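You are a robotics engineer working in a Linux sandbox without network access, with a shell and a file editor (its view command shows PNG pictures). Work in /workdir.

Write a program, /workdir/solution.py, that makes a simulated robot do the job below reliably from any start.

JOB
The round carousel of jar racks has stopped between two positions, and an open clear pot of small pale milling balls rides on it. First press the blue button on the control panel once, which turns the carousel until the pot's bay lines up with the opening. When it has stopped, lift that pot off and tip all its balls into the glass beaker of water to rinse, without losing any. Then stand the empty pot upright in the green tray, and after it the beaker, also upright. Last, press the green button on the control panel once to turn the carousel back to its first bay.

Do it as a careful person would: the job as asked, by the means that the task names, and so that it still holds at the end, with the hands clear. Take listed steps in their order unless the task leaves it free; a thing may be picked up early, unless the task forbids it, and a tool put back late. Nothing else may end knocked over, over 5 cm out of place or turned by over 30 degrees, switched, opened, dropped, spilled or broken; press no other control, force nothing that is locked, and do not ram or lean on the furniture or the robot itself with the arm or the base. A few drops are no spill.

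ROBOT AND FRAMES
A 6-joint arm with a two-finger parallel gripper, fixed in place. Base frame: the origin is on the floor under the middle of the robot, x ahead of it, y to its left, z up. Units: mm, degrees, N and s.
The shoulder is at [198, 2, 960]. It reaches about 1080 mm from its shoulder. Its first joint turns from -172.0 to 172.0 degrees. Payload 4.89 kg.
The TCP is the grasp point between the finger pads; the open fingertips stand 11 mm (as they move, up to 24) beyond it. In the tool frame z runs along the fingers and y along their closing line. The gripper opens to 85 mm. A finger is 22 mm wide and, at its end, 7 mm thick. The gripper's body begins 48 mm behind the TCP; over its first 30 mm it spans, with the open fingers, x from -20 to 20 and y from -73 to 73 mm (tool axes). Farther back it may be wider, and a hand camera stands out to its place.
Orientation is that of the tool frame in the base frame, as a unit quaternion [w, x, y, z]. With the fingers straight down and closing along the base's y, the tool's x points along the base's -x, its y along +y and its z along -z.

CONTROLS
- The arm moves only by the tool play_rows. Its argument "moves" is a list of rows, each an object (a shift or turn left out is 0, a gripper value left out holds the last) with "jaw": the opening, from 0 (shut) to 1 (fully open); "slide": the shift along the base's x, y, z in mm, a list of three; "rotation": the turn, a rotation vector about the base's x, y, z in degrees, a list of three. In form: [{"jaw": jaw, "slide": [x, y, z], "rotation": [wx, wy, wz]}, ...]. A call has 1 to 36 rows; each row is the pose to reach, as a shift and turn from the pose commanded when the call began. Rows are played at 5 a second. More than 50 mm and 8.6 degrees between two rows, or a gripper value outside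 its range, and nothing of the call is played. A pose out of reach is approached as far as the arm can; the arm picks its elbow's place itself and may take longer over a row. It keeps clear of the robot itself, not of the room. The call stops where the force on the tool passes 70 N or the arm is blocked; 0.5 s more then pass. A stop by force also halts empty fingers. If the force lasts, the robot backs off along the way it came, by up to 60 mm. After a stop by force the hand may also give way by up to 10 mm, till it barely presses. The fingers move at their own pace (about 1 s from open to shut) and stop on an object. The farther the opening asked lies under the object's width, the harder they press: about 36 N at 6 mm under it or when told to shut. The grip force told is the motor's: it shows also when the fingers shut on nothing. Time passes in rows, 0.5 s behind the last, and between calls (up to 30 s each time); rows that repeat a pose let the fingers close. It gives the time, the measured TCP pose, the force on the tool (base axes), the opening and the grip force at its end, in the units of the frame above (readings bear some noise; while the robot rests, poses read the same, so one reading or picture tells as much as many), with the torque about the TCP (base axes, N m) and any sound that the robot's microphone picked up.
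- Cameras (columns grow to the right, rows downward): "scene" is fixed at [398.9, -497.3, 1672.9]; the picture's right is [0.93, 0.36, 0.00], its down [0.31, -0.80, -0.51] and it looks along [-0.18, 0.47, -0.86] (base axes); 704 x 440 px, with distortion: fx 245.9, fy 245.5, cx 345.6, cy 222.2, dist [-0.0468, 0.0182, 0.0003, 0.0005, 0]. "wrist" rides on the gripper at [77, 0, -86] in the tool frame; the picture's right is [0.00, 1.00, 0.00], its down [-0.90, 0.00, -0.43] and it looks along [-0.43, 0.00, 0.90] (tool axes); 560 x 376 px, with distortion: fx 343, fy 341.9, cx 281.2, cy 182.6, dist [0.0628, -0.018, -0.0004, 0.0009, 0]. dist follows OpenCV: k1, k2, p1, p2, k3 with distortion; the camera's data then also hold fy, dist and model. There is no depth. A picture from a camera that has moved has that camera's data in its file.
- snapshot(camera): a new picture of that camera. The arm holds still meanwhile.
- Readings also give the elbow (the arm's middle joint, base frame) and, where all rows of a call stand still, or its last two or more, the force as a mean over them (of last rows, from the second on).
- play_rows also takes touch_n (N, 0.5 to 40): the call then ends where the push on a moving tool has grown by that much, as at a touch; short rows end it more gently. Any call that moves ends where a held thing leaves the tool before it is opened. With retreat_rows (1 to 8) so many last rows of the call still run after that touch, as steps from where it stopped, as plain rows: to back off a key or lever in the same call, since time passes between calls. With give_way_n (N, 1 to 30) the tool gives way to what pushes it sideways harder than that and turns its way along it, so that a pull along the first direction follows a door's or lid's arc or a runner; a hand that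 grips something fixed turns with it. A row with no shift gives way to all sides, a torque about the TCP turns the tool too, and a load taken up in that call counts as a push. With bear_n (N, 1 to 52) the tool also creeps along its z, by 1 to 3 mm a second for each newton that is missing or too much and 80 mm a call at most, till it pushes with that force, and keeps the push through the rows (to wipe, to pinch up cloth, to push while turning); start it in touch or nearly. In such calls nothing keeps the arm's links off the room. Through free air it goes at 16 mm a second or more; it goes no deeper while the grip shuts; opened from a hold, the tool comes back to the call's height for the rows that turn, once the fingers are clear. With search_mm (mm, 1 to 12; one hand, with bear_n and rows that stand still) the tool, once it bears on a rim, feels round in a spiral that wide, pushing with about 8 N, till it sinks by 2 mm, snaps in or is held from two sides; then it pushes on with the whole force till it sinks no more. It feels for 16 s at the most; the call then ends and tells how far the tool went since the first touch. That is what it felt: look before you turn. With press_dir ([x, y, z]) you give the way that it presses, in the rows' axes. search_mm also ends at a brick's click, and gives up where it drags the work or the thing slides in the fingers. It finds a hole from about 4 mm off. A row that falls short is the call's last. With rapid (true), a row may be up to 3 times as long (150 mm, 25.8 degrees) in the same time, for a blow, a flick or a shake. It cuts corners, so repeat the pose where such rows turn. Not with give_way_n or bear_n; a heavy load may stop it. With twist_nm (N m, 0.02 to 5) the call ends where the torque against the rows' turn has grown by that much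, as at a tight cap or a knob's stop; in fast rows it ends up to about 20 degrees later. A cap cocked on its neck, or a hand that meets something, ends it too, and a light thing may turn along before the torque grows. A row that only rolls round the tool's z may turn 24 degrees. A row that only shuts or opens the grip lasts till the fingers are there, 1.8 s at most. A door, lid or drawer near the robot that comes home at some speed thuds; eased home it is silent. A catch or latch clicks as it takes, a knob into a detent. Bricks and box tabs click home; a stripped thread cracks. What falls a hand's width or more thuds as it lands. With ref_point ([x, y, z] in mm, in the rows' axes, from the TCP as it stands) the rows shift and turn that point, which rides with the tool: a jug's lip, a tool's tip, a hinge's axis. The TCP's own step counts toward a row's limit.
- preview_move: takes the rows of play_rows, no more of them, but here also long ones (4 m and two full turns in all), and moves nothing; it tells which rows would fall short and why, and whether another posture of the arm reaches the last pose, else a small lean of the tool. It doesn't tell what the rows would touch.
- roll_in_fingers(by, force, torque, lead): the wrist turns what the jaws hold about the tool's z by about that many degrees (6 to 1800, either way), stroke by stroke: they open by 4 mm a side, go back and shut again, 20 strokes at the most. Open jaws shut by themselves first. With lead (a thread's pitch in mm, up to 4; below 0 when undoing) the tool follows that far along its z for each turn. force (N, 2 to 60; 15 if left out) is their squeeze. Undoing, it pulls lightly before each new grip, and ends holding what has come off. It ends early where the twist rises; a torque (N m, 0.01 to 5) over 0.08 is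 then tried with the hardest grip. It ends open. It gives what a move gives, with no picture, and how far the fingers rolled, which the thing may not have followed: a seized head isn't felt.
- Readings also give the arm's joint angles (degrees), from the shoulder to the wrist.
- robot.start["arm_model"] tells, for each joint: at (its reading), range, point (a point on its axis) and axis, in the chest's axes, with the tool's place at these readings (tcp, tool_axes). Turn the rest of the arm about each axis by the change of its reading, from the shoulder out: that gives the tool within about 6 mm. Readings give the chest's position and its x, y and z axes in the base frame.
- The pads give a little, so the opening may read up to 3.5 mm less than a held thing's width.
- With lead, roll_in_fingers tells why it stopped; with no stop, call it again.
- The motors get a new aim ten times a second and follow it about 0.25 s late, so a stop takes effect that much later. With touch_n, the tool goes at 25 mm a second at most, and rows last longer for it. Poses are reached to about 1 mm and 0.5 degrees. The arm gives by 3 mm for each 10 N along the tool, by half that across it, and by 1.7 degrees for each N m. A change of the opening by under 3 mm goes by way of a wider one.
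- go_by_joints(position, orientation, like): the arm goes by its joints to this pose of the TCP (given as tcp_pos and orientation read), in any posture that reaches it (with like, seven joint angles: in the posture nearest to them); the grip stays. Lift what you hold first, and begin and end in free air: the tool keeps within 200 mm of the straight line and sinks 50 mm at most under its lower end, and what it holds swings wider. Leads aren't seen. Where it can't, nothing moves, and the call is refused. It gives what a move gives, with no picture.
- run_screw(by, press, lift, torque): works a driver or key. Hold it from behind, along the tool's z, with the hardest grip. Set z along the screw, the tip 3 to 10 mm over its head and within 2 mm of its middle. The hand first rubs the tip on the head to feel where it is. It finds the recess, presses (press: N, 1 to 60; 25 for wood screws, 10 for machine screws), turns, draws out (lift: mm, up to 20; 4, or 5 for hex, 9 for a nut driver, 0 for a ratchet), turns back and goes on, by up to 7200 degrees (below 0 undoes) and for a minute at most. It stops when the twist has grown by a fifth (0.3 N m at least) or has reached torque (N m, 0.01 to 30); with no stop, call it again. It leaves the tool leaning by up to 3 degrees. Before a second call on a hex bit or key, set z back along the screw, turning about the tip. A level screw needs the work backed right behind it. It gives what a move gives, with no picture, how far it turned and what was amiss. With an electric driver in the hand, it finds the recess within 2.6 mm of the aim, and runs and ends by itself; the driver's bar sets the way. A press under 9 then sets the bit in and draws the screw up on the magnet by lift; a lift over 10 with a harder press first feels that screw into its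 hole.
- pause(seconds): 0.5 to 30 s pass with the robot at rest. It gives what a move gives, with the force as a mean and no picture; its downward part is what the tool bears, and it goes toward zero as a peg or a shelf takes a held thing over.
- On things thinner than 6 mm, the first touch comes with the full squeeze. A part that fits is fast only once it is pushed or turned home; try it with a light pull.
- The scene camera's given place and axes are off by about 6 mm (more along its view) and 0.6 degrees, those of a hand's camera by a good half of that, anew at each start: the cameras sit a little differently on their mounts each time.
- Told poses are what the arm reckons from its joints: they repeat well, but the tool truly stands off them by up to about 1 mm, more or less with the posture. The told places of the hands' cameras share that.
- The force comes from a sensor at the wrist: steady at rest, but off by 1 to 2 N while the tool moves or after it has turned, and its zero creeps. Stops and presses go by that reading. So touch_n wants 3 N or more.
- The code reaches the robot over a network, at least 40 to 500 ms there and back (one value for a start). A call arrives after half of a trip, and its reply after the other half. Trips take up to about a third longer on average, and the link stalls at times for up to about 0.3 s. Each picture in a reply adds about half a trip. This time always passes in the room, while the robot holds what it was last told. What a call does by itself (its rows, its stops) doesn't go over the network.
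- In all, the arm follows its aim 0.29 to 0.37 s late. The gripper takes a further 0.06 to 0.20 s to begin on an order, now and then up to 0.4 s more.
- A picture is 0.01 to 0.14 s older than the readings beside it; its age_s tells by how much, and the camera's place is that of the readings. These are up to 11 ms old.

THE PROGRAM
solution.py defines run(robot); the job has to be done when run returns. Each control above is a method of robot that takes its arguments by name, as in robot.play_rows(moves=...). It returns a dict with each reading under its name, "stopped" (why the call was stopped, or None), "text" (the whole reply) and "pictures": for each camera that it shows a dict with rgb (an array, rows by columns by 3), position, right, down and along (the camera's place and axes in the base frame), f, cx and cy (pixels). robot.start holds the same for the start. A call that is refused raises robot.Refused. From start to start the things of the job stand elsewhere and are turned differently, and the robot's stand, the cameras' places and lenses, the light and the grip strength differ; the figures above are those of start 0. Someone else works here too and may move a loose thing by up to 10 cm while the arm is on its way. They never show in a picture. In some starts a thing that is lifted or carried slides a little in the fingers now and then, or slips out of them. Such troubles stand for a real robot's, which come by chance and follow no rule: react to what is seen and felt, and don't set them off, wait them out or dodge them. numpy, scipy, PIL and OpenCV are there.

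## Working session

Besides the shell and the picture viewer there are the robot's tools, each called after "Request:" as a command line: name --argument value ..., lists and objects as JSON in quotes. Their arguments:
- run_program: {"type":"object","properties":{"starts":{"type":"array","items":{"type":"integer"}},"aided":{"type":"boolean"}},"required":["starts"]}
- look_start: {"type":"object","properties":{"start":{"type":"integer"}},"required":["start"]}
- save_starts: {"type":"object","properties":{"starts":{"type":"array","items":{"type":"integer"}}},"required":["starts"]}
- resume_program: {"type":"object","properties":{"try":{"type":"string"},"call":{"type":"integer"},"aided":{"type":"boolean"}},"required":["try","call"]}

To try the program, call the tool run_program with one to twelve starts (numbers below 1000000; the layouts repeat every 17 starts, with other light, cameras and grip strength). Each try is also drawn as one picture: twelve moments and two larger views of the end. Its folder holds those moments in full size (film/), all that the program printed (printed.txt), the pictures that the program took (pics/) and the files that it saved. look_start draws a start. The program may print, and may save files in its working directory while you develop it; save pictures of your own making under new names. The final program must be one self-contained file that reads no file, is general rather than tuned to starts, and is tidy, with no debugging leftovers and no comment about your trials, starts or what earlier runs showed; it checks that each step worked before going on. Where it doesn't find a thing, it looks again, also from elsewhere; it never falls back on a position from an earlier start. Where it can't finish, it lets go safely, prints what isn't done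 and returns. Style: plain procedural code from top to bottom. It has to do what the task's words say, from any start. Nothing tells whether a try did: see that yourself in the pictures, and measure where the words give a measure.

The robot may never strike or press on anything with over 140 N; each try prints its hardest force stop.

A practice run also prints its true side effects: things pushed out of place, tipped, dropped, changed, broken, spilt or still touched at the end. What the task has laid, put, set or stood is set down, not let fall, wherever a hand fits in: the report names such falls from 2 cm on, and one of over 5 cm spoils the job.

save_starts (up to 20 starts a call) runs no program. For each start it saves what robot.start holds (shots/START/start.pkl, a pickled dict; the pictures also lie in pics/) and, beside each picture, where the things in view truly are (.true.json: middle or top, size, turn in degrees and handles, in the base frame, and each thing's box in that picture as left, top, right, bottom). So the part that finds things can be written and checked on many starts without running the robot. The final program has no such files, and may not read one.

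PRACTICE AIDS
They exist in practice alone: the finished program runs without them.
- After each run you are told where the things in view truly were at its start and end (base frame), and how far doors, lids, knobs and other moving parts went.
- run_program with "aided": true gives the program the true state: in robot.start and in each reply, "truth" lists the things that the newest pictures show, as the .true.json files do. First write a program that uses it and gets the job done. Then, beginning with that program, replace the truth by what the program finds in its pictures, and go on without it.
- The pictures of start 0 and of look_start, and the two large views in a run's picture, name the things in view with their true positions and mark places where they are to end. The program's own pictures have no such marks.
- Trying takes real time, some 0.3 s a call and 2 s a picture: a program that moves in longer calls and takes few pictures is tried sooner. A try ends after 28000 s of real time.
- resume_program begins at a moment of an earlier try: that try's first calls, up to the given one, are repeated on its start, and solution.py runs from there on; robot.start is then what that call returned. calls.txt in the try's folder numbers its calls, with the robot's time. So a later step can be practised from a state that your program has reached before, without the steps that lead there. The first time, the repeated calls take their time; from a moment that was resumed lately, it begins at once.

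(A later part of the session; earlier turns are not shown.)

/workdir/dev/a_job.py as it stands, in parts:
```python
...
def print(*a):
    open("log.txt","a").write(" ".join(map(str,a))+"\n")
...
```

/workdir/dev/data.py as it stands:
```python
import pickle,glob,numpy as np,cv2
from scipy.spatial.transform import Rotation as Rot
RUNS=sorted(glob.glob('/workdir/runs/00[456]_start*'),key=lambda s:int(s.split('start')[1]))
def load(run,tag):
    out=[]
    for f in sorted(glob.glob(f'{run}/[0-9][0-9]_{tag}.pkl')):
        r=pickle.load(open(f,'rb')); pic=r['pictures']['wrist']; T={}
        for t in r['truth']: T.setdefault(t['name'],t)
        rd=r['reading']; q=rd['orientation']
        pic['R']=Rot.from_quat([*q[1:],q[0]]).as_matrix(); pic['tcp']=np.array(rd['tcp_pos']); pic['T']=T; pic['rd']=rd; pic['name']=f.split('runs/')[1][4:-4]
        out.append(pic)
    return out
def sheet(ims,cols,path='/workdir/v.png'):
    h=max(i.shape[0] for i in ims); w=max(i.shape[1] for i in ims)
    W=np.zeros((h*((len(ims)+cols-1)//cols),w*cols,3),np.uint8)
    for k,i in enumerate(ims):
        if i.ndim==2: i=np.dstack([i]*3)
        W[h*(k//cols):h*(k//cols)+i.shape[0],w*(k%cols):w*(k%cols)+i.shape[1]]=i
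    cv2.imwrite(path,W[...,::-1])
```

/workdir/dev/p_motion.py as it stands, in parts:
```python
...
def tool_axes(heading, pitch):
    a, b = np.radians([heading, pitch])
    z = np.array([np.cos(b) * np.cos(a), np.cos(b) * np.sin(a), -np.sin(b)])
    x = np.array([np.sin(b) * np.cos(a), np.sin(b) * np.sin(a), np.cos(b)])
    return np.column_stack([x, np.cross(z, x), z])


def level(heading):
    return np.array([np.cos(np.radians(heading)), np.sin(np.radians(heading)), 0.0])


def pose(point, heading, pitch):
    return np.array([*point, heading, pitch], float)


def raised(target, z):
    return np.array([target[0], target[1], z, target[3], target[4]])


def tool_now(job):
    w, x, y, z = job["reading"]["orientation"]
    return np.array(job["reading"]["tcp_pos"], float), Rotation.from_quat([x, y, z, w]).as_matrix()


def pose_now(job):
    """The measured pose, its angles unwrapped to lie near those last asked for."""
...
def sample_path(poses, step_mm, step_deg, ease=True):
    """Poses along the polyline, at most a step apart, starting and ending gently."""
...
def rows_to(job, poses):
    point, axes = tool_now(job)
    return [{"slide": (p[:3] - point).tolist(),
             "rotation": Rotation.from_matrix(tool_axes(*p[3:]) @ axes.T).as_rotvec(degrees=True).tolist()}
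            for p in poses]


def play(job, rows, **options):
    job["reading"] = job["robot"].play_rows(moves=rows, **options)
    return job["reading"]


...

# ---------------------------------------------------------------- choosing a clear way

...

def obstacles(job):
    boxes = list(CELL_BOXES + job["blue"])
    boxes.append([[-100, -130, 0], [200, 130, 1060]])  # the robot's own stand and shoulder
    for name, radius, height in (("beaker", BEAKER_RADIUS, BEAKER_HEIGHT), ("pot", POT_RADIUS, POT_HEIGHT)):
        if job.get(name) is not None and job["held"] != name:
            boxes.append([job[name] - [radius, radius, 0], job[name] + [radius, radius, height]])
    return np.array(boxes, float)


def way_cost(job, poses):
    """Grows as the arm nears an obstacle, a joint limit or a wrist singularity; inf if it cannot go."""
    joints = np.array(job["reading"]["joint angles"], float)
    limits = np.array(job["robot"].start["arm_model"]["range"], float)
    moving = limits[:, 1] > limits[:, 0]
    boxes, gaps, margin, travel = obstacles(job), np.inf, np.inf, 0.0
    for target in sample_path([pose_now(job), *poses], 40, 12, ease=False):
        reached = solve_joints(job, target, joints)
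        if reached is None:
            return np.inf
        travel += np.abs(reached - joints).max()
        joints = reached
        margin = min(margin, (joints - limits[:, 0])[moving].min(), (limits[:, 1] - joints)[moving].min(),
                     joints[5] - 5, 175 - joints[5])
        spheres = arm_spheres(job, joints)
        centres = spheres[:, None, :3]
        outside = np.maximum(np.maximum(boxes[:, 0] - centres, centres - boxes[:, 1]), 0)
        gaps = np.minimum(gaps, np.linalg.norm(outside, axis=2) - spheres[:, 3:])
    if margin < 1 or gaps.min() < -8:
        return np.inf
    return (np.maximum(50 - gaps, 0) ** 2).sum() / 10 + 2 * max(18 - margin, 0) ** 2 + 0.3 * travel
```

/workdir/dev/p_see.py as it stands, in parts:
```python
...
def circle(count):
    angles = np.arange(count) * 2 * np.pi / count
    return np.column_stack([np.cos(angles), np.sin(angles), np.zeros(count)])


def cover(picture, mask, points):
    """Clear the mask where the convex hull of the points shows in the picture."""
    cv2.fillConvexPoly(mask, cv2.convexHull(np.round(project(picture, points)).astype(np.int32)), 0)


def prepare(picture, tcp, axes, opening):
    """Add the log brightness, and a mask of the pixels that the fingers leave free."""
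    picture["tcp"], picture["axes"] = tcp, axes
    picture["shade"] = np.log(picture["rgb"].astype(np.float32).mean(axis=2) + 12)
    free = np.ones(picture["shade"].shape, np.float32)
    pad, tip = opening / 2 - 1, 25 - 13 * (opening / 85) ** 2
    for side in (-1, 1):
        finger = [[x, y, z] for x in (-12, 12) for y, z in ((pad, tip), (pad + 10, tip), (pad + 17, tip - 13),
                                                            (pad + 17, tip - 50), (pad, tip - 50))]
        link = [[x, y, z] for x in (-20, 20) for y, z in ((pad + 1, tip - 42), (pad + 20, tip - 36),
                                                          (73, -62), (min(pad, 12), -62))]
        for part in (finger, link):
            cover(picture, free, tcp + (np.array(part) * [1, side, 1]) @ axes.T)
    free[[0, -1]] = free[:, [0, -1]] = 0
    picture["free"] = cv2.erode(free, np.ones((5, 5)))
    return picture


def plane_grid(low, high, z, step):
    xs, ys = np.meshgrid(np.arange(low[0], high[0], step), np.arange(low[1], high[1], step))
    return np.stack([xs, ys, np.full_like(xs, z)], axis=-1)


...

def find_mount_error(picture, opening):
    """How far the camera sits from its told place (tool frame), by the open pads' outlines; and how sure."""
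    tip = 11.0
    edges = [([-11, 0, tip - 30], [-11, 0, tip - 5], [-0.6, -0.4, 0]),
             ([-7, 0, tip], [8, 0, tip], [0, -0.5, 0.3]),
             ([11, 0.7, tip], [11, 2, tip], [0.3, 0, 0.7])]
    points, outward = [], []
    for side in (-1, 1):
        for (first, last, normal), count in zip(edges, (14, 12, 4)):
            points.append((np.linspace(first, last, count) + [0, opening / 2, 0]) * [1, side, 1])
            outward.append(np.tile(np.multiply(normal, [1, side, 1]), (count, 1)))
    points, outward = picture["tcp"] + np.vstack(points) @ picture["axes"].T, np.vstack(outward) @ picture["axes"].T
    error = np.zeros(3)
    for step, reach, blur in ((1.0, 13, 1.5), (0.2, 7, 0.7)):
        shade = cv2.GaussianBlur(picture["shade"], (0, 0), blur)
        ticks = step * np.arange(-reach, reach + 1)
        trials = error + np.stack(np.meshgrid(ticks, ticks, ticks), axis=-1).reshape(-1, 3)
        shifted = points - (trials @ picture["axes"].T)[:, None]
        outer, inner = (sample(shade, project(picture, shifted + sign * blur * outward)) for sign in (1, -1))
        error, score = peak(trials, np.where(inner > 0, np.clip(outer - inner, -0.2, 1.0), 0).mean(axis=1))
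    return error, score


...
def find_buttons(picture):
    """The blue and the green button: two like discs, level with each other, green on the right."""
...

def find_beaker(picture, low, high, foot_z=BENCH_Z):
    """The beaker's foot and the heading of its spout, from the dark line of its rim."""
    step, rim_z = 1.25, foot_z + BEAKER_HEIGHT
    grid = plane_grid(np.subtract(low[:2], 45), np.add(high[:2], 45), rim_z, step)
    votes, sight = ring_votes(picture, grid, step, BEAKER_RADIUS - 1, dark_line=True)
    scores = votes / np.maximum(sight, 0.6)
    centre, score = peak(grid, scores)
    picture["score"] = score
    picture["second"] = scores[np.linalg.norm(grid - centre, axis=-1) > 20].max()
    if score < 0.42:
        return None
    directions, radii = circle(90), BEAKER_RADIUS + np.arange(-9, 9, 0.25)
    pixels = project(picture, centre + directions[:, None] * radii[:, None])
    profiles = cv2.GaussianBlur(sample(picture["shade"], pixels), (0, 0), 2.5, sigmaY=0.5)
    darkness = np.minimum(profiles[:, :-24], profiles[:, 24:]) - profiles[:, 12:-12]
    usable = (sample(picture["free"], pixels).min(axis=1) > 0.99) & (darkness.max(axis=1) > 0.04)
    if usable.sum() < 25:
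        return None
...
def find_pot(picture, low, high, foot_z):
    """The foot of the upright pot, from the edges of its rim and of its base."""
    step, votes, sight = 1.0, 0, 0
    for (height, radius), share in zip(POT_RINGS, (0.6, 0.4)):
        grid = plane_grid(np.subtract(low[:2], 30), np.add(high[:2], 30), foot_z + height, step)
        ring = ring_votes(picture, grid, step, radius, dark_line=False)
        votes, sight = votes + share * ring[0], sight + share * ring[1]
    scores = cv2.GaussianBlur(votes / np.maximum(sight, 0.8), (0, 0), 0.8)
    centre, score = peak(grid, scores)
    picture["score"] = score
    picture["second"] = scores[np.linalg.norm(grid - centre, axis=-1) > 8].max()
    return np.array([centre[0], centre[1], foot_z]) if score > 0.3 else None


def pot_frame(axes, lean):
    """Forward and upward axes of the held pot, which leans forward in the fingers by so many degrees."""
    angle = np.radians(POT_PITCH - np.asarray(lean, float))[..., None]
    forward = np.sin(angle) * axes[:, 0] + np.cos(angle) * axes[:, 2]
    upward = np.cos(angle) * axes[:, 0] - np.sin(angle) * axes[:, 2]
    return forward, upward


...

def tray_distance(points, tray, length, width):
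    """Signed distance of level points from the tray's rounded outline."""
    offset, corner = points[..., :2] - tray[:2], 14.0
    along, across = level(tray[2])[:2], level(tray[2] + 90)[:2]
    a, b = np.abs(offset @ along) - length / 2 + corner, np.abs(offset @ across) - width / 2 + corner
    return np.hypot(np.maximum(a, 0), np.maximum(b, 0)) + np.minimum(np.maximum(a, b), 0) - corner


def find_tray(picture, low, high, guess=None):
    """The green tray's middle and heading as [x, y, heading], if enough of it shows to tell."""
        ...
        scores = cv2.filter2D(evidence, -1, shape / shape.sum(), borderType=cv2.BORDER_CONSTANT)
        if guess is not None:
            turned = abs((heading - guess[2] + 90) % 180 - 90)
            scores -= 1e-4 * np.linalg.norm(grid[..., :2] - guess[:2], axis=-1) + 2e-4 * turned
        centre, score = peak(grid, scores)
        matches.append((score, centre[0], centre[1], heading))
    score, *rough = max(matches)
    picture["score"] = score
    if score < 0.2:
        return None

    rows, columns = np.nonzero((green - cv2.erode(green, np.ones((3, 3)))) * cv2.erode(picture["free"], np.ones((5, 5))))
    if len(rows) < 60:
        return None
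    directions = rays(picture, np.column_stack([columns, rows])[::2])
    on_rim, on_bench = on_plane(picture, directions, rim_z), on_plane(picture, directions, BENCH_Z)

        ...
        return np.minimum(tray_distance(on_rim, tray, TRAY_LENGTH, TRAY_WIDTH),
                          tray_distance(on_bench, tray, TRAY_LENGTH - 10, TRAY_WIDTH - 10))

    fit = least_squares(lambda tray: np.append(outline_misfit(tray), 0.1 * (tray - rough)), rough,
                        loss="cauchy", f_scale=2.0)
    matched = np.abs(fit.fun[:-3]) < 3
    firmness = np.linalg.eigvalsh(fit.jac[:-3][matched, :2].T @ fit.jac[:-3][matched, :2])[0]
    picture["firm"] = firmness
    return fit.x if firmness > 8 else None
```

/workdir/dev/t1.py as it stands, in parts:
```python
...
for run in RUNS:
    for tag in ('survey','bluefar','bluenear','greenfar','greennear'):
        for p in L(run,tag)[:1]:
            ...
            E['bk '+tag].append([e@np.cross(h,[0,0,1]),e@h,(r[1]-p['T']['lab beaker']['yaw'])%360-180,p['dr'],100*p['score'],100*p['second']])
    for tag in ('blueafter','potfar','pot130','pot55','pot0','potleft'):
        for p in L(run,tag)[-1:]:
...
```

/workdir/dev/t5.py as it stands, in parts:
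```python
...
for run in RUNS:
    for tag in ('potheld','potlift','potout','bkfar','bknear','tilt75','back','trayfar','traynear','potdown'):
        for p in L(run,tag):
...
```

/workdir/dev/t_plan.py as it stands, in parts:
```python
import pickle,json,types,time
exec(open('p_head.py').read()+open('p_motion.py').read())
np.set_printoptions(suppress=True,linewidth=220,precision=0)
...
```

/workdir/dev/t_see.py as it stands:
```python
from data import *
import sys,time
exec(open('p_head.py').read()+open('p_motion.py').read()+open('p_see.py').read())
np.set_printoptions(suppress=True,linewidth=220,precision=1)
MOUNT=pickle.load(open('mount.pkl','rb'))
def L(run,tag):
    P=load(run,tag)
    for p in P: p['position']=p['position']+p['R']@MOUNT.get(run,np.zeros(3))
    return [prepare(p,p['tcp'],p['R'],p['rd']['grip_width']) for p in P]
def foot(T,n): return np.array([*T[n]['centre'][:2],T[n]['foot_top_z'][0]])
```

```bash
cd /workdir/dev; cp p_see.py p_see_old.py; python - <<'E'
s=open('p_see.py').read()
a=s.index('def pot_frame'); b=s.index('def tray_distance')
s=s[:a]+'''def held_outline(picture, name, heights, margin):
    """Points round the held thing at these heights above its foot."""
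    radius, grip_height, pitch = (LABWARE[name][key] for key in ("radius", "grip_height", "pitch"))
    points = np.vstack([circle(24) * (radius + margin) + [0, 0, height - grip_height] for height in heights])
    return picture["tcp"] + points @ tool_axes(0, pitch) @ picture["axes"].T


def count_balls(picture):
    """The number of small round blobs on the floor of the held pot."""
    elsewhere = np.ones(picture["shade"].shape, np.float32)
    cover(picture, elsewhere, held_outline(picture, "pot", (0, 4), -3))
    shade = cv2.GaussianBlur(picture["shade"], (0, 0), 3.5)
    xx, xy, yy = (cv2.Sobel(shade, cv2.CV_32F, *order) / 4 for order in ((2, 0), (1, 1), (0, 2)))
    roundness = 3.5 ** 2 * (np.abs(xx + yy) - np.hypot(xx - yy, 2 * xy))
    peaks = (roundness == cv2.dilate(roundness, np.ones((9, 9)))) & (elsewhere == 0)
    picture["peaks"] = np.sort(roundness[peaks])[::-1]
    return int((roundness[peaks] > 0.04).sum())


def changed_share(before, after):
    """The share of two pictures, taken from one pose, that differs."""
    difference = cv2.GaussianBlur(after["shade"] - before["shade"], (0, 0), 4)
    return float((np.abs(difference - np.median(difference)) > 0.25).mean())


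'''+s[b:]
open('p_see.py','w').write(s)
h=open('p_head.py').read()
h+='''
LABWARE = {
    "pot": {"radius": 24.0, "height": 60.0, "grip_height": 32.0, "pitch": 45.0, "in_tray": 52.0},
    "beaker": {"radius": 35.0, "height": 95.0, "grip_height": 71.0, "pitch": 90.0, "in_tray": 44.0},
}
'''
open('p_head.py','w').write(h)
E
cat > t6.py <<'E'
from t_see import *
np.set_printoptions(precision=3)
for run in RUNS:
    out=[]
    for tag in ('potout','bkfar','back','poured','trayfar','traynear'):
        p=L(run,tag)[0]; n=count_balls(p); out.append(f"{tag} {n} {p['peaks'][0]:.3f} {p['peaks'][min(5,len(p['peaks'])-1)]:.3f}")
    b=L(run,'bluefar')[0]; a=L(run,'blueafter'); g=L(run,'greenfar')[0]; ga=L(run,'greenafter')
    ch=[changed_share(b,a[0]),changed_share(a[0],a[1]),changed_share(a[1],a[2]),changed_share(g,ga[0]),changed_share(ga[0],ga[1]),changed_share(ga[1],ga[2])]
    print(run[-7:],' | '.join(out),np.round(np.array(ch)*100,2))
E
python t6.py
```

```text
_start0 potout 75 0.334 0.263 | bkfar 62 0.466 0.303 | back 0 0.018 0.009 | poured 6 0.128 0.041 | trayfar 0 0.023 0.016 | traynear 0 0.018 0.015 [7.17 0.   0.   5.19 3.92 0.  ]
_start1 potout 62 0.262 0.220 | bkfar 57 0.275 0.213 | back 0 0.031 0.013 | poured 1 0.069 0.008 | trayfar 0 0.026 0.011 | traynear 0 0.030 0.016 [7.72 0.   0.   6.01 4.39 0.  ]
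_start2 potout 66 0.322 0.243 | bkfar 72 0.365 0.260 | back 0 0.017 0.013 | poured 6 0.164 0.063 | trayfar 0 0.014 0.012 | traynear 0 0.019 0.010 [8.65 0.   0.   4.36 3.98 0.  ]
_start3 potout 60 0.322 0.198 | bkfar 62 0.384 0.290 | back 2 0.092 0.011 | poured 7 0.170 0.079 | trayfar 0 0.013 0.007 | traynear 0 0.008 0.006 [7.51 0.   0.   7.05 4.19 0.  ]
_start4 potout 62 0.315 0.231 | bkfar 58 0.292 0.220 | back 0 0.018 0.012 | poured 3 0.119 0.021 | trayfar 0 0.035 0.015 | traynear 0 0.017 0.012 [7.09 0.   0.   8.14 4.73 0.  ]
_start5 potout 67 0.300 0.213 | bkfar 65 0.349 0.267 | back 0 0.018 0.011 | poured 11 0.161 0.119 | trayfar 0 0.013 0.010 | traynear 0 0.015 0.009 [7.98 0.   0.   6.64 3.6  0.  ]
_start6 potout 67 0.311 0.237 | bkfar 66 0.415 0.262 | back 0 0.019 0.009 | poured 9 0.284 0.069 | trayfar 0 0.017 0.010 | traynear 0 0.018 0.010 [5.72 0.   0.   6.78 3.47 0.  ]
_start7 potout 69 0.436 0.283 | bkfar 57 0.410 0.343 | back 1 0.085 0.011 | poured 9 0.155 0.055 | trayfar 0 0.012 0.008 | traynear 0 0.017 0.012 [6.7  0.   0.   5.38 4.67 0.  ]
_start8 potout 71 0.339 0.223 | bkfar 66 0.307 0.241 | back 0 0.027 0.013 | poured 4 0.165 0.022 | trayfar 0 0.016 0.011 | traynear 0 0.019 0.013 [6.55 0.   0.   5.93 4.2  0.  ]
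_start9 potout 75 0.381 0.272 | bkfar 58 0.481 0.330 | back 0 0.013 0.009 | poured 7 0.147 0.055 | trayfar 0 0.019 0.010 | traynear 0 0.018 0.010 [6.22 0.   0.   5.18 2.92 0.  ]
start10 potout 75 0.303 0.233 | bkfar 64 0.281 0.219 | back 0 0.017 0.011 | poured 1 0.073 0.017 | trayfar 0 0.010 0.008 | traynear 0 0.017 0.007 [9.57 0.01 0.   3.92 3.96 0.  ]
start11 potout 66 0.332 0.230 | bkfar 58 0.381 0.234 | back 0 0.026 0.011 | poured 9 0.175 0.100 | trayfar 0 0.017 0.011 | traynear 0 0.022 0.010 [8.12 0.   0.   9.4  4.24 0.  ]
start12 potout 61 0.403 0.259 | bkfar 66 0.548 0.332 | back 0 0.014 0.009 | poured 5 0.103 0.033 | trayfar 0 0.009 0.006 | traynear 0 0.027 0.008 [6.81 0.   0.   4.74 4.03 0.  ]
start13 potout 67 0.272 0.229 | bkfar 64 0.326 0.251 | back 1 0.049 0.018 | poured 5 0.154 0.036 | trayfar 0 0.015 0.010 | traynear 0 0.020 0.012 [6.49 0.   0.   4.32 3.75 0.  ]
start14 potout 64 0.312 0.218 | bkfar 67 0.293 0.215 | back 0 0.017 0.012 | poured 0 0.006 0.004 | trayfar 0 0.014 0.007 | traynear 0 0.011 0.007 [7.34 0.   0.   4.53 3.51 0.  ]
start15 potout 55 0.259 0.196 | bkfar 75 0.375 0.244 | back 0 0.024 0.014 | poured 5 0.245 0.038 | trayfar 0 0.014 0.007 | traynear 0 0.012 0.009 [ 8.06  0.    0.   12.12  3.26  0.  ]
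start16 potout 63 0.375 0.198 | bkfar 70 0.417 0.242 | back 0 0.029 0.015 | poured 4 0.237 0.033 | trayfar 0 0.013 0.010 | traynear 0 0.036 0.015 [8.76 0.   0.   7.99 4.2  0.  ]
```

```bash
cd /workdir/dev; cat > t7.py <<'E'
from t_see import *
from collections import defaultdict
E=defaultdict(list); rng=np.random.default_rng(0)
for run in RUNS:
    for tag,held in (('trayfar','pot'),('traynear','pot'),('potleft',None),('bktray','beaker'),('bktray2','beaker'),('bkleft',None)):
        p=L(run,tag)[0]
        if held: cover(p,p['free'],held_outline(p,held,(-8,LABWARE[held]['height']+2),3))
        T=p['T']['jar tray']; c=np.array(T.get('top',T.get('centre'))); true=np.array([c[0],c[1],T['yaw']])
        for mode in ('ok','moved'):
            a=rng.uniform(0,360)
            g=true+([*rng.normal(0,3,2),rng.normal(0,1)] if mode=='ok' else [*(level(a)[:2]*rng.uniform(30,100)),0])
            p['firm']=-1
            r=find_tray(p,g-110,g+110,g)
            if r is None: E[f'{tag} {mode} none'].append([100*p['score'],p['firm']]); continue
            e=np.array([*(r[:2]-c[:2]),(r[2]-T['yaw']+90)%180-90,100*p['score'],p['firm']])
            if np.abs(e[:3]).max()>7: print(mode,p['name'],e,g-true)
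            else: E[f'{tag} {mode}'].append(e)
for k,v in sorted(E.items()):
    v=np.array(v); print(k,len(v),'mean',v.mean(0),'min',v.min(0),'max',v.max(0))
E
sed -i 's/if score < 0.2:/if score < 0.04:/; s/return fit.x if firmness > 8 else None/return fit.x/' p_see.py; time python t7.py
```

```text
moved start0/31_bktray2 [  6.3 -48.5  88.5  21.2  50.4] [-29.8 -69.4   0. ]
ok start1/31_bktray2 [ 31.1 -42.4   2.1  22.9  23.4] [-3.5  5.2 -0.5]
moved start1/31_bktray2 [ 31.1 -42.4   2.1  22.3  23.4] [-23.2  73.5   0. ]
ok start2/31_bktray2 [-46.7  16.8 -89.6  19.2 104.6] [-1.8 -4.  -1.4]
moved start2/31_bktray2 [-46.7  16.8 -89.6  17.9 104.6] [ 30.3 -89.7   0. ]
ok start10/31_bktray2 [47.8 11.1 89.  21.7 76. ] [-2.6  0.4 -0.8]
moved start10/31_bktray2 [47.8 11.1 89.  21.5 76. ] [ 74.8 -45.5   0. ]
ok start13/31_bktray2 [-55.3  47.6   4.3  21.9  16. ] [ 4.1  0.  -0.8]
moved start13/31_bktray2 [-55.3  47.6   4.3  21.9  16. ] [-2.3 30.8  0. ]
ok start15/31_bktray2 [65.5 20.4 -1.3 19.7 11.2] [-2.6 -1.1  0.1]
moved start15/31_bktray2 [ 44.1 -23.7 -89.7  19.   60.9] [-58.6 -49.2   0. ]
ok start16/31_bktray2 [ 12.9 -64.4   1.2  30.5  48.1] [-3.1 -4.6 -1.6]
moved start16/31_bktray2 [ 12.9 -64.4   1.2  29.4  48.1] [-57.1  55.4   0. ]
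bkleft moved 17 mean [-0.6  0.7  0.1 25.5 68.6] min [-3.2 -2.1 -0.8 14.6 36.2] max [ 2.1  2.8  0.5 38.2 99.3]
bkleft ok 17 mean [-0.6  0.7  0.1 26.1 68.6] min [-3.2 -2.1 -0.8 16.3 36.3] max [ 2.1  2.8  0.5 38.9 99.3]
bktray moved 17 mean [-0.3  0.6  0.2 31.7 71.9] min [-4.4 -1.8 -0.7 25.7 11.5] max [  2.5   2.9   1.3  36.9 133.6]
bktray ok 17 mean [-0.3  0.6  0.2 32.4 71.9] min [-4.4 -1.8 -0.7 26.6 11.5] max [  2.5   2.9   1.3  37.2 133.6]
bktray2 moved 10 mean [ 0.3  0.3  0.2 23.9 91.2] min [-0.7 -0.9 -0.6 22.4 42.2] max [  1.5   1.8   1.6  26.3 138.6]
bktray2 ok 11 mean [ 0.3  0.2  0.1 24.2 87.3] min [-0.7 -0.9 -0.8 22.  42.1] max [  1.5   1.8   1.6  26.7 138.6]
potleft moved 17 mean [-0.3 -0.6  0.2 67.  78.1] min [-3.5 -3.5 -0.6 41.4 37.1] max [  2.1   2.1   0.9  82.7 139.5]
potleft ok 17 mean [-0.3 -0.6  0.2 67.8 78.1] min [-3.5 -3.5 -0.6 41.8 37.1] max [  2.1   2.1   0.9  84.3 139.5]
trayfar moved 17 mean [-0.5 -2.   0.1 24.5 75.2] min [-2.2 -4.3 -0.7 19.7 29.8] max [  1.8   0.3   0.8  30.3 107.6]
trayfar ok 17 mean [-0.5 -2.   0.1 25.  75.2] min [-2.2 -4.3 -0.7 19.9 29.9] max [  1.8   0.3   0.8  31.5 107.6]
traynear moved 17 mean [-0.4 -1.9  0.  35.3 91.5] min [-2.4 -4.  -0.9  4.3 26.6] max [  1.6  -0.    0.8  51.  145.7]
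traynear ok 17 mean [-0.4 -1.9  0.  35.8 91.5] min [-2.4 -4.  -0.9  5.2 26.6] max [  1.6  -0.    0.8  51.3 145.7]
real	0m14.769s
user	0m14.955s
sys	0m0.100s
```

```bash
cd /workdir/dev; mkdir -p old; cp p_*.py a_job.py old/
cat > p_head.py <<'E'
"""Fetch the pot of milling balls from the carousel, tip it into the beaker, and stand both in the tray.

Everything is found with the hand camera. Lengths are in mm and angles in degrees, in the base frame.
"""
import cv2
import numpy as np
from scipy.optimize import least_squares
from scipy.spatial.transform import Rotation

BENCH_Z, CAROUSEL_Z = 850.0, 883.0
TRAY_LENGTH, TRAY_WIDTH, TRAY_HEIGHT, TRAY_FLOOR = 210.0, 140.0, 28.0, 4.0
BUTTON_SPACING, BUTTON_SIZE = 55.0, 22.0

# Size; height of the TCP and slant of the hand that holds it; distance from the tray's middle when put away.
POT = {"radius": 24.0, "height": 60.0, "grip_height": 32.0, "pitch": 45.0, "in_tray": 52.0}
BEAKER = {"radius": 35.0, "height": 95.0, "grip_height": 71.0, "pitch": 90.0, "in_tray": 44.0}
LABWARE = {"pot": POT, "beaker": BEAKER}

# The fixed parts of the cell, measured from the blue button. Boxes have a low and a high corner.
BENCH_FRONT, BENCH_BACK, CAROUSEL_FRONT = -375.0, 50.0, 110.0
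BAY = np.array([200.0, 250.0, 0.0])
CELL_BOXES = np.array([
    [[BENCH_FRONT, -2000, -900], [2000, 2000, -168]],  # bench
    [[CAROUSEL_FRONT, 105, -200], [900, 640, -135]],   # carousel plate
    [[BENCH_BACK, -2000, -200], [2000, 105, 1500]],    # wall on the panel's side of the opening
    [[BENCH_BACK, 640, -200], [2000, 2000, 1500]],     # wall on the other side
    [[0, -230, -45], [70, 40, 155]],                   # control panel
    [[-50, -230, -35], [0, -85, 115]],                 # its switches and emergency stop
    [[-235, -550, -200], [50, -285, 0]],               # mixer
    [[-105, -195, -200], [-15, -85, -120]],            # crucibles
    [[-90, 515, -200], [10, 665, -110]],               # transfer rack
    [[-150, 750, -200], [50, 950, 60]],                # ethanol bottle
])

# The robot: its stand in the base frame; the camera and the hand (spheres: x, y, z, radius) in the tool frame.
STAND_BOX = [[-100, -130, 0], [200, 130, 1060]]
CAMERA_PLACE = np.array([77.0, 0.0, -86.0])
HAND_SPHERES = np.array([
    [0, 0, -70, 24], [0, 50, -62, 24], [0, -50, -62, 24], [0, 0, -110, 42],
    [0, 0, -155, 42], [0, 0, -200, 45], [0, 0, -250, 52], [82, 0, -104, 30],
], float)
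FULL_OPENING = 85.0

HEADINGS = range(-15, 271, 15)
CARRY_Z = BENCH_Z + BEAKER["height"] + 65
PRESS_PITCH = 30.0
POUR_TILT = 122.0
ATTEMPTS = 5


E
python - <<'E'
m=open('p_motion.py').read()
m=m.replace('''def tool_now(job):''','''def backed(target, distance):
    return pose(target[:3] - distance * tool_axes(*target[3:])[:, 2], *target[3:])


def tool_now(job):''')
a=m.index('def play(job'); b=m.index('# ---------------------------------------------------------------- choosing')
m=m[:a]+'''def move(job, poses, speed=200.0, turn=36.0, **options):
    """Go through the poses (mm/s, degrees/s). True if nothing stopped the arm and nothing slipped out."""
    start = pose_now(job)
    path = sample_path([start, *poses], speed / 5, turn / 5, ease="touch_n" not in options)
    while len(path):
        turned = np.cumsum(np.linalg.norm(np.diff(np.vstack([start, path])[:, 3:], axis=0), axis=1))
        count = min(36, int((turned < 165).sum()))
        job["reading"] = job["robot"].play_rows(moves=rows_to(job, path[:count]), **options)
        job["heading"] = path[count // 2, 3]
        if has_slipped_out(job) or job["reading"]["stopped"]:
            return False
        start, path = path[count - 1], path[count:]
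    return True


def has_slipped_out(job):
    """Whether the fingers have closed past what they held. It is then to be sought below them."""
    name = job["held"]
    if name is None or job["reading"]["grip_width"] > 2 * LABWARE[name]["radius"] - 6:
        return False
    job["held"], job[name] = None, standing_at(job, job["reading"]["tcp_pos"])
    return True


def set_jaw(job, width):
    job["reading"] = job["robot"].play_rows(moves=[{"jaw": min(width / FULL_OPENING, 1.0)}] * 2)
    return job["reading"]["grip_width"]


def wait(job, seconds):
    job["reading"] = job["robot"].pause(seconds=seconds)


'''+m[b:]
a=m.index('def obstacles'); b=m.index('def way_cost')
m=m[:a]+'''def obstacles(job):
    boxes = [*(CELL_BOXES + job["blue"]), STAND_BOX]
    for name, thing in LABWARE.items():
        if job[name] is not None and job["held"] != name:
            half = np.array([thing["radius"], thing["radius"], 0])
            boxes.append([job[name] - half, job[name] + half + [0, 0, thing["height"]]])
    return np.array(boxes, float)


'''+m[b:]
m=m.rstrip()+'''


def approach(job, ways, speed=160.0):
    """Of the ways (poses, penalty), take the clearest as far as its first pose. Returns it, or None."""
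    now = pose_now(job)
    lifted = raised(now, max(now[2], CARRY_Z))
    open_space = pose(job["blue"] + [-220, 150, 80], 30, min(now[4], 90))
    for lead in ([lifted], [lifted, open_space]):
        costs = [way_cost(job, lead + poses) + penalty for poses, penalty in ways]
        if np.isfinite(min(costs)):
            way = ways[int(np.argmin(costs))][0]
            return way if move(job, lead + way[:1], speed) else None
    return None


'''
open('p_motion.py','w').write(m.lstrip('\n'))

s=open('p_see.py').read()
a=s.index('def prepare'); b=s.index('def plane_grid')
s=s[:a]+'''def held_outline(picture, thing, heights, margin):
    """Points round the held thing, at these heights above its foot."""
    ring = circle(24) * (thing["radius"] + margin)
    points = np.vstack([ring + [0, 0, height - thing["grip_height"]] for height in heights])
    return picture["tcp"] + points @ tool_axes(0, thing["pitch"]) @ picture["axes"].T


def free_mask(picture, opening, held):
    """The pixels that the fingers, and what they hold, leave free."""
    free = np.ones(picture["shade"].shape, np.float32)
    pad, tip = opening / 2 - 1, 25 - 13 * (opening / FULL_OPENING) ** 2
    finger = [(pad, tip), (pad + 10, tip), (pad + 17, tip - 13), (pad + 17, tip - 50), (pad, tip - 50)]
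    link = [(pad + 1, tip - 42), (pad + 20, tip - 36), (73, -62), (min(pad, 12), -62)]
    for half_width, outline in ((12, finger), (20, link)):
        for side in (-1, 1):
            corners = np.array([[x, side * y, z] for x in (-half_width, half_width) for y, z in outline])
            cover(picture, free, picture["tcp"] + corners @ picture["axes"].T)
    if held:
        cover(picture, free, held_outline(picture, LABWARE[held], (-8, LABWARE[held]["height"] + 1), 2))
    free[[0, -1]] = free[:, [0, -1]] = 0
    return cv2.erode(free, np.ones((5, 5)))


'''+s[b:]
a=s.index('def held_outline(picture, name'); b=s.index('def count_balls')
s=s[:a]+s[b:]
s=s.replace('held_outline(picture, "pot", (0, 4), -3)','held_outline(picture, POT, (0, 4), -3)')
s=s.replace('''    picture["peaks"] = np.sort(roundness[peaks])[::-1]\n''','').replace('roundness[peaks] > 0.04','roundness[peaks] > 0.12')
s=s.replace('def find_mount_error(picture, opening):','def find_mount_error(picture):').replace('[0, opening / 2, 0]','[0, FULL_OPENING / 2, 0]')
s=s.replace('def find_beaker(picture, low, high, foot_z=BENCH_Z):','def find_beaker(picture, low, high, foot_z, least_score):')
s=s.replace('BEAKER_HEIGHT','BEAKER["height"]').replace('BEAKER_RADIUS','BEAKER["radius"]')
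s=s.replace('if score < 0.42:','if score < least_score:')
s=s.replace('for (height, radius), share in zip(POT_RINGS, (0.6, 0.4)):','for height, radius, share in ((POT["height"], POT["radius"] - 0.3, 0.6), (0.5, POT["radius"] - 0.7, 0.4)):')
s=s.replace('if score > 0.3 else None','if score > 0.5 else None')
s=s.replace('if score < 0.04:','if score < (0.2 if guess is None else 0.03):').replace('''    return fit.x\n''','''    return fit.x if firmness > 8 else None\n''')
open('p_see.py','w').write(s)
E
cat > p_job.py <<'E'
# ---------------------------------------------------------------- looking for things

def look(job):
    """A picture from the hand camera, its place corrected by where the open fingers show in it."""
    picture = dict(job["robot"].snapshot(camera="wrist")["pictures"]["wrist"])
    picture["tcp"], picture["axes"] = tool_now(job)
    picture["shade"] = np.log(picture["rgb"].astype(np.float32).mean(axis=2) + 12)
    opening = job["reading"]["grip_width"]
    if opening > FULL_OPENING - 2 and job["mount_score"] < 0.75:
        error, score = find_mount_error(picture)
        if score > job["mount_score"]:
            job["mount_error"], job["mount_score"] = error, score
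    picture["position"] = picture["position"] + picture["axes"] @ job["mount_error"]
    picture["free"] = free_mask(picture, opening, job["held"])
    return picture


def on_carousel(job, point):
    return point[0] > job["blue"][0] + CAROUSEL_FRONT


def in_tray(job, point, margin=0.0):
    return job["tray"] is not None and tray_distance(np.array(point), job["tray"], TRAY_LENGTH, TRAY_WIDTH) < -margin


def standing_at(job, point):
    """The point on the carousel, tray or bench below this one."""
    z = CAROUSEL_Z if on_carousel(job, point) else BENCH_Z + TRAY_FLOOR * in_tray(job, point)
    return np.array([point[0], point[1], z])


def spot(job, name, picture, around, reach=130.0):
    """Note where the picture shows the thing within reach of a point. True if it does show it."""
    low, high = around[:2] - reach, around[:2] + reach
    if name != "pot":
        low[0], high[0] = np.clip([low[0], high[0]], *(job["blue"][0] + np.array([BENCH_FRONT, BENCH_BACK])))
    foot_z = standing_at(job, around)[2]
    if name == "tray":
        found = find_tray(picture, low, high, job["tray"] if reach < 200 else None)
    elif name == "beaker":
        found, job["spout"] = find_beaker(picture, low, high, foot_z, 0.58 if reach < 200 else 0.7) or (None, job["spout"])
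    else:
        found = find_pot(picture, low, high, foot_z)
    if found is not None:
        job[name] = found
    return found is not None


def still_there(job, name, tolerance):
    """Look again at the thing. True if it shows, and no farther than this from where it was."""
    before = job[name]
    if not spot(job, name, look(job), before):
        return False
    turned = abs((job[name][2] - before[2] + 90) % 180 - 90) if name == "tray" else 0
    return np.linalg.norm(job[name][:2] - before[:2]) < tolerance and turned < 6


def view_pose(point, heading, pitch, height):
    """The pose, so high above the point, that shows it in the upper part of the picture."""
    camera = tool_axes(heading, pitch) @ CAMERA_PLACE
    back = (height + camera[2]) / np.tan(np.radians(pitch + 12)) + camera @ level(heading)
    return pose(point - back * level(heading) + [0, 0, height], heading, pitch)


def heading_penalty(job, point, heading):
    """The hand goes straight in between the racks and dividers of the carousel."""
    return 30.0 * abs(heading) if on_carousel(job, point) else 0.0


def places_to_look(job, name):
    """Point, height and reach of each view: round where the thing should be, then along the whole bench."""
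    places = []
    if job[name] is not None or name == "pot":
        middle = job["blue"] + BAY if job[name] is None else job[name]
        places += [(middle + [dx, dy, 0], height, 130.0) for dx, dy, height in (
            (0, 0, 215), (0, 0, 300), (0, 80, 215), (0, -80, 215), (-80, 0, 215), (80, 0, 215))]
    if name != "pot":
        places += [(job["blue"] + [-230, dy, 0], 370, 350.0) for dy in (80, 330, 580, -150)]
        places += [(job["blue"] + [dx, dy, 0], 260, 350.0) for dy in range(-150, 700, 200) for dx in (-130, -290)]
    return places


def locate(job, name):
    """Look from one place after another until the thing shows."""
    pitch = POT["pitch"] if (job["held"] or name) == "pot" else 90.0
    for point, height, reach in places_to_look(job, name):
        point, held = standing_at(job, point), job["held"]
        ways = [([view_pose(point, heading, pitch, height)], heading_penalty(job, point, heading)) for heading in HEADINGS]
        if approach(job, ways) is not None and spot(job, name, look(job), point, reach):
            return True
        if job["held"] != held:
            break
    return False


def find_panel(job):
    """Turn the hand toward the cell and sweep the camera across it until both buttons show."""
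    move(job, [pose([380, -380, 1280], 90, 80)])
    for x, y, heading, pitch in ((330, -400, 0, 45), (380, -450, 0, 55), (380, -200, 0, 40), (330, -500, -15, 35),
                                 (400, 0, 30, 40), (380, 250, 60, 40)):
        move(job, [pose([x, y, 1280], heading, pitch)])
        buttons = find_buttons(look(job))
        if buttons is not None:
            job["blue"], job["green"] = buttons
            return True
    return False


def survey(job):
    set_jaw(job, FULL_OPENING)
    return find_panel(job) and locate(job, "tray") and locate(job, "beaker")


# ---------------------------------------------------------------- the buttons

def see_buttons(job):
    """Take a picture and note where it shows the buttons. Returns it, or None if they do not show."""
    picture = look(job)
    buttons = find_buttons(picture)
    if buttons is None or np.linalg.norm(buttons[0] - job["blue"]) > 40:
        return None
    job["blue"], job["green"] = buttons
    return picture


def pose_before_button(job, name, distance):
    """Placed so that the upper corner of the shut fingertips points at the button's middle."""
    return pose(job[name] + [-distance, 0, 2.5], 0, PRESS_PITCH)


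def carousel_turned(job, before):
    """Watch the carousel until it stands still. True if it then stands otherwise than before."""
    picture = look(job)
    for second in range(30):
        wait(job, 1.0)
        earlier, picture = picture, look(job)
        if changed_share(earlier, picture) < 0.002:
            if changed_share(before, picture) > 0.012:
                return True
            if second >= 3:
                break
    return False


def press_button(job, name):
    """Press the button and see the carousel turn. A push is repeated only if nothing came of it."""
    set_jaw(job, 0)
    for attempt in range(ATTEMPTS):
        watch = pose(job["blue"] + [-180 - 20 * attempt, 0, 80], 0, PRESS_PITCH)
        if approach(job, [([watch], 0)], 200) is None:
            continue
        before = see_buttons(job)
        if before is None or not move(job, [pose_before_button(job, name, 90)]):
            continue
        see_buttons(job)
        move(job, [pose_before_button(job, name, 42)], speed=100)
        move(job, [pose_before_button(job, name, 14)], speed=10, touch_n=10 + 2 * attempt)
        clicked = "click" in job["reading"]["text"]
        move(job, [pose_before_button(job, name, 60), watch])
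        turned = carousel_turned(job, before)
        if turned or clicked:
            return turned
    return False


# ---------------------------------------------------------------- picking up and setting down

def grip_pose(name, foot, heading, above=0.0):
    thing = LABWARE[name]
    return pose(foot + [0, 0, thing["grip_height"] + above], heading, thing["pitch"])


def withdraw(job):
    """Draw the open fingers back from what stands between them, and rise to look at it."""
    now = pose_now(job)
    move(job, [backed(now, 60), raised(backed(now, 60), now[2] + 140)], speed=120)


def close_in(job, name, heading):
    """Bring the open fingers round the thing, looking again at each stage."""
    return (still_there(job, name, 25)
            and move(job, [backed(grip_pose(name, job[name], heading), 55)], speed=120)
            and still_there(job, name, 8)
            and move(job, [backed(grip_pose(name, job[name], heading), 50), grip_pose(name, job[name], heading)],
                     speed=25, touch_n=6)
            and still_there(job, name, 8))


def pick_up(job, name):
    """Grasp the thing where it stands and lift it clear. The beaker's spout stays between the fingers."""
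    diameter = 2 * LABWARE[name]["radius"]
    for attempt in range(ATTEMPTS):
        set_jaw(job, FULL_OPENING)
        if not locate(job, name):
            return False
        foot = job[name]
        headings = HEADINGS if name == "pot" else [(job["spout"] + 30) % 180 - 30 + turn for turn in (0, 180)]
        way = approach(job, [([backed(grip_pose(name, foot, heading), 125), grip_pose(name, foot, heading)],
                              heading_penalty(job, foot, heading)) for heading in headings])
        if way is None:
            continue
        if close_in(job, name, way[0][3]) and abs(set_jaw(job, diameter - 12) - diameter) < 4:
            job["held"] = name
            now = pose([*job["reading"]["tcp_pos"]], *way[0][3:])
            if move(job, [raised(now, now[2] + 25)], speed=60) and leave_stand(job):
                return True
        if job["held"]:
            return True
        set_jaw(job, FULL_OPENING)
        withdraw(job)
    return False


def leave_stand(job):
    """Lift what is held to the carrying height, and bring it out of the carousel's opening."""
    now = pose_now(job)
    poses = [raised(now, CARRY_Z)]
    if on_carousel(job, now):
        depth = (now[0] - job["blue"][0] + 20) / level(now[3])[0]
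        poses = [raised(now, CARRY_Z - 40), pose(poses[0][:3] - depth * level(now[3]), *now[3:])]
    return move(job, poses, speed=120)


def set_down(job, foot, heading):
    """Lower what is held until it is felt to stand at this place, then let it go."""
    name = job["held"]
    if not move(job, [grip_pose(name, foot, heading, 32)], speed=80):
        return False
    touched = not move(job, [grip_pose(name, foot, heading, -10)], speed=10, touch_n=4.5)
    if job["held"] is None or not touched or pose_now(job)[2] > grip_pose(name, foot, heading, 19)[2]:
        return False
    job["held"], job[name] = None, foot
    set_jaw(job, 2 * LABWARE[name]["radius"] + 20)
    withdraw(job)
    return True


# ---------------------------------------------------------------- tipping the pot

def pour_pose(foot, heading, tilt):
    """The pot tilted forward, its lip over the beaker's mouth and its wall clear of the rim."""
    cos, sin = np.cos(np.radians(tilt)), np.sin(np.radians(tilt))
    top = POT["height"] - POT["grip_height"]
    lip_ahead, lip_above = POT["radius"] * cos + top * sin, top * cos - POT["radius"] * sin
    over_rim = 11 + (6 * cos + min(POT["height"] * cos, 30 * cos / sin) if tilt < 90 else 15 * cos)
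    point = foot - (8 + lip_ahead) * level(heading) + [0, 0, BEAKER["height"] + over_rim - lip_above]
    return pose(point, heading, POT["pitch"] + tilt)


def pour_way(foot, heading):
    upright = raised(pose(foot - 100 * level(heading), heading, POT["pitch"]), CARRY_Z)
    return [upright, *(pour_pose(foot, heading, tilt) for tilt in (35, 60, 90, POUR_TILT))]


def pot_is_empty(job):
    """What lies behind the clear pot may look like a ball, so it is also viewed against other ground."""
    now = pose_now(job)
    for side in (90, -90, 180):
        if count_balls(look(job)) == 0:
            return True
        approach(job, [([pose(now[:3] + 40 * level(now[3] + side), *now[3:])], 0)])
    return count_balls(look(job)) == 0


def tip_pot(job):
    """Tilt the pot over the beaker in stages, checking on the beaker before each. True once it is empty."""
    way = approach(job, [(pour_way(job["beaker"], heading), 0) for heading in HEADINGS], 140)
    if way is None:
        return False
    heading, tipped = way[0][3], True
    for tolerance, tilts, turn in ((20, (10, 35), 36), (10, (45, 55, 65, 75), 30), (7, (80, 85, 90, 100, POUR_TILT), 12)):
        tipped = (still_there(job, "beaker", tolerance)
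                  and move(job, [pour_pose(job["beaker"], heading, tilt) for tilt in tilts], speed=80, turn=turn))
        if not tipped:
            break
        foot = job["beaker"]
    if tipped:
        wait(job, 0.7)
    tilts = np.arange(pose_now(job)[4] - POT["pitch"] - 12, 12, -15)
    if len(tilts):
        move(job, [*(pour_pose(foot, heading, tilt) for tilt in tilts), way[0]], speed=140)
    return tipped and (job["held"] is None or pot_is_empty(job))


def rinse_balls(job):
    for attempt in range(ATTEMPTS):
        if not (job["held"] or pick_up(job, "pot")):
            return False
        if (attempt == 0 or locate(job, "beaker")) and job["held"] and tip_pot(job):
            return True
    return False


# ---------------------------------------------------------------- the tray

def place_in_tray(job, name, side):
    """The foot of the thing, toward the end of the tray that lies in this direction."""
    along = level(job["tray"][2])
    return standing_at(job, job["tray"] + LABWARE[name]["in_tray"] * np.sign(side @ along) * along)


def put_in_tray(job, name):
    """Set what is held down in one end of the tray: the pot in either, the beaker in the other."""
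    along = level(job["tray"][2])
    sides = [along, -along] if name == "pot" else [-along * np.sign((job["pot"] - job["tray"]) @ along)]
    ways = []
    for side in sides:
        for heading in HEADINGS[::2]:
            lowest = grip_pose(name, place_in_tray(job, name, side), heading)
            ways.append(([raised(lowest, CARRY_Z), lowest], 60 * abs(level(heading + 90) @ along)))
    way = approach(job, ways, 130)
    if way is None or not move(job, [raised(way[1], way[1][2] + 85)], speed=100):
        return False
    side = way[1][:3] - job["tray"]
    return still_there(job, "tray", 15) and set_down(job, place_in_tray(job, name, side), way[1][3])


def stands_in_tray(job, name):
    picture = look(job)
    spot(job, "tray", picture, job["tray"])
    seen = spot(job, name, picture, job[name], 60) or locate(job, name)
    return seen and in_tray(job, job[name], LABWARE[name]["radius"] - 4)


def stand_in_tray(job, name):
    for attempt in range(ATTEMPTS):
        if not (job["held"] or pick_up(job, name)):
            return False
        if attempt and not (locate(job, "tray") and (name == "pot" or locate(job, "pot"))):
            continue
        if job["held"] and put_in_tray(job, name) and stands_in_tray(job, name):
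            return True
    return False


# ---------------------------------------------------------------- the job

def let_go(job):
    """Stand whatever is still held back where it came from, and raise the hand."""
    name = job["held"]
    if name:
        foot = job[name]
        ways = [([raised(grip_pose(name, foot, heading), CARRY_Z), grip_pose(name, foot, heading)],
                 heading_penalty(job, foot, heading)) for heading in HEADINGS]
        way = approach(job, ways, 120)
        if job["held"] and not (way and set_down(job, foot, way[0][3])) and job["held"]:
            move(job, [raised(pose_now(job), BENCH_Z + LABWARE[name]["grip_height"] - 10)], speed=20, touch_n=4.5)
            job["held"] = None
            set_jaw(job, FULL_OPENING)
            withdraw(job)
    now = pose_now(job)
    move(job, [raised(now, max(now[2], CARRY_Z))], speed=80)


def run(robot):
    job = {"robot": robot, "reading": robot.start, "heading": 180.0, "held": None,
           "mount_error": np.zeros(3), "mount_score": 0.0,
           "blue": None, "green": None, "tray": None, "pot": None, "beaker": None, "spout": 0}
    steps = [
        ("finding the panel, the tray and the beaker", survey, ()),
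        ("turning the carousel with the blue button", press_button, ("blue",)),
        ("tipping the balls into the beaker", rinse_balls, ()),
        ("standing the pot in the tray", stand_in_tray, ("pot",)),
        ("standing the beaker in the tray", stand_in_tray, ("beaker",)),
        ("turning the carousel back with the green button", press_button, ("green",)),
    ]
    for index, (_, step, arguments) in enumerate(steps):
        try:
            done = step(job, *arguments)
        except robot.Refused as refusal:
            print("The robot refused a call:", refusal)
            done = False
        if not done:
            print("Not done: " + "; ".join(text for text, _, _ in steps[index:]) + ".")
            let_go(job)
            return
    print("Done.")
E
cat > z_dbg.py <<'E'


import pickle as _pk, time as _t
_N=[0,0]
def _log(*a):
    open("log.txt","a").write("  "*_N[1]+" ".join(map(str,a))+"\n")
def _r(v):
    return None if v is None else np.round(np.asarray(v,float),1).tolist()
_look=look
def look(job):
    p=_look(job); _N[0]+=1; p['n']=_N[0]
    _pk.dump(dict(pictures={'wrist':{k:v for k,v in p.items() if k not in('shade','free')}},job={k:v for k,v in job.items() if k not in('robot','reading')},reading={k:v for k,v in job['reading'].items() if k not in('pictures','truth')}),open(f"{_N[0]:02d}.pkl",'wb'))
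    return p
_spot=spot
def spot(job,name,picture,around,reach=130.0):
    old=job[name]; ok=_spot(job,name,picture,around,reach)
    _log(f"#{picture['n']} spot",name,ok,_r(job[name]),'score %.2f'%picture.get('score',-1),'shift',None if old is None else _r(np.linalg.norm(job[name][:2]-old[:2])),'reach',reach,job['spout'] if name=='beaker' else '')
    return ok
_move=move
def move(job,poses,*a,**k):
    ok=_move(job,poses,*a,**k); r=job['reading']
    if not ok: _log('STOP t',r['time_s'],_r(pose_now(job)),'w',r['grip_width'],'F',r['wrist_force'],r.get('heard',''),str(r['stopped'])[:150])
    elif r.get('heard'): _log('HEARD',r['heard'])
    return ok
_cb=count_balls
def count_balls(p):
    n=_cb(p); _log(f"#{p['n']} balls",n); return n
_cs=changed_share
def changed_share(a,b):
    v=_cs(a,b); _log(f"change #{a['n']}-#{b['n']} {v:.4f}"); return v
def _wrap(name):
    f=globals()[name]
    def g(job,*a,**k):
        _log('>',name,[x for x in a if isinstance(x,str)],'t',job['reading']['time_s']); _N[1]+=1
        r=f(job,*a,**k); _N[1]-=1
        _log('<',name,_r(r[0]) if isinstance(r,list) else r, ('blue',_r(job['blue']),'mount',_r(job['mount_error']),round(job['mount_score'],2)) if name in('find_panel','press_button') else '','w',job['reading']['grip_width']); return r
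    globals()[name]=g
for _n in 'find_panel locate press_button pick_up tip_pot put_in_tray stands_in_tray let_go'.split(): _wrap(_n)
_ap=approach
def approach(job,ways,*a,**k):
    r=_ap(job,ways,*a,**k); _log('approach',None if r is None else _r(r[0])); return r
E
cat p_head.py p_motion.py p_see.py p_job.py z_dbg.py > ../solution.py; python -c "
import ast;ast.parse(open('../solution.py').read())"; python -m pyflakes ../solution.py 2>&1 | head; cat t_plan.py | head -20
```

```text
python3.13: No module named pyflakes
import pickle,json,types,time
exec(open('p_head.py').read()+open('p_motion.py').read())
np.set_printoptions(suppress=True,linewidth=220,precision=0)
def setpose(job,w):
    j=np.array(job['reading']['joint angles'],float)
    for t in sample_path([pose_now(job),w],40,10,False): j=solve_joints(job,t,j)
    q=Rotation.from_matrix(tool_axes(*w[3:])).as_quat()
    job['reading']={'joint angles':j,'tcp_pos':w[:3],'orientation':[q[3],*q[:3]]}; job['heading']=w[3]
def pour_pose(b,h,tilt):
    t=np.radians(tilt); top=28
    lip=np.array([24*np.cos(t)+top*np.sin(t),-24*np.sin(t)+top*np.cos(t)])
    hh=8+min(60*np.cos(t),30/np.tan(max(t,1e-3))) if tilt<90 else 8+ 15*np.cos(t)
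    return pose(b+level(h)*(-8-lip[0])+[0,0,95+hh-lip[1]],h,45+tilt)
for s in range(17):
    d=pickle.load(open(f'../shots/{s}/start.pkl','rb')); T={}
    for c in ('scene','wrist'):
        for t in json.load(open(f'../shots/{s}/pics/000_{c}.true.json'))['things']: T.setdefault(t['name'],t)
    B=np.array(T['back button']['centre']); b=np.array([*T['lab beaker']['centre'][:2],850])
    job=dict(robot=types.SimpleNamespace(start=d),reading=d,heading=180,blue=B,beaker=b,held='pot')
    setpose(job,pose([400,-350,1280],0,55)); setpose(job,pose([B[0]-60,B[1]+262,1000],0,45))
```

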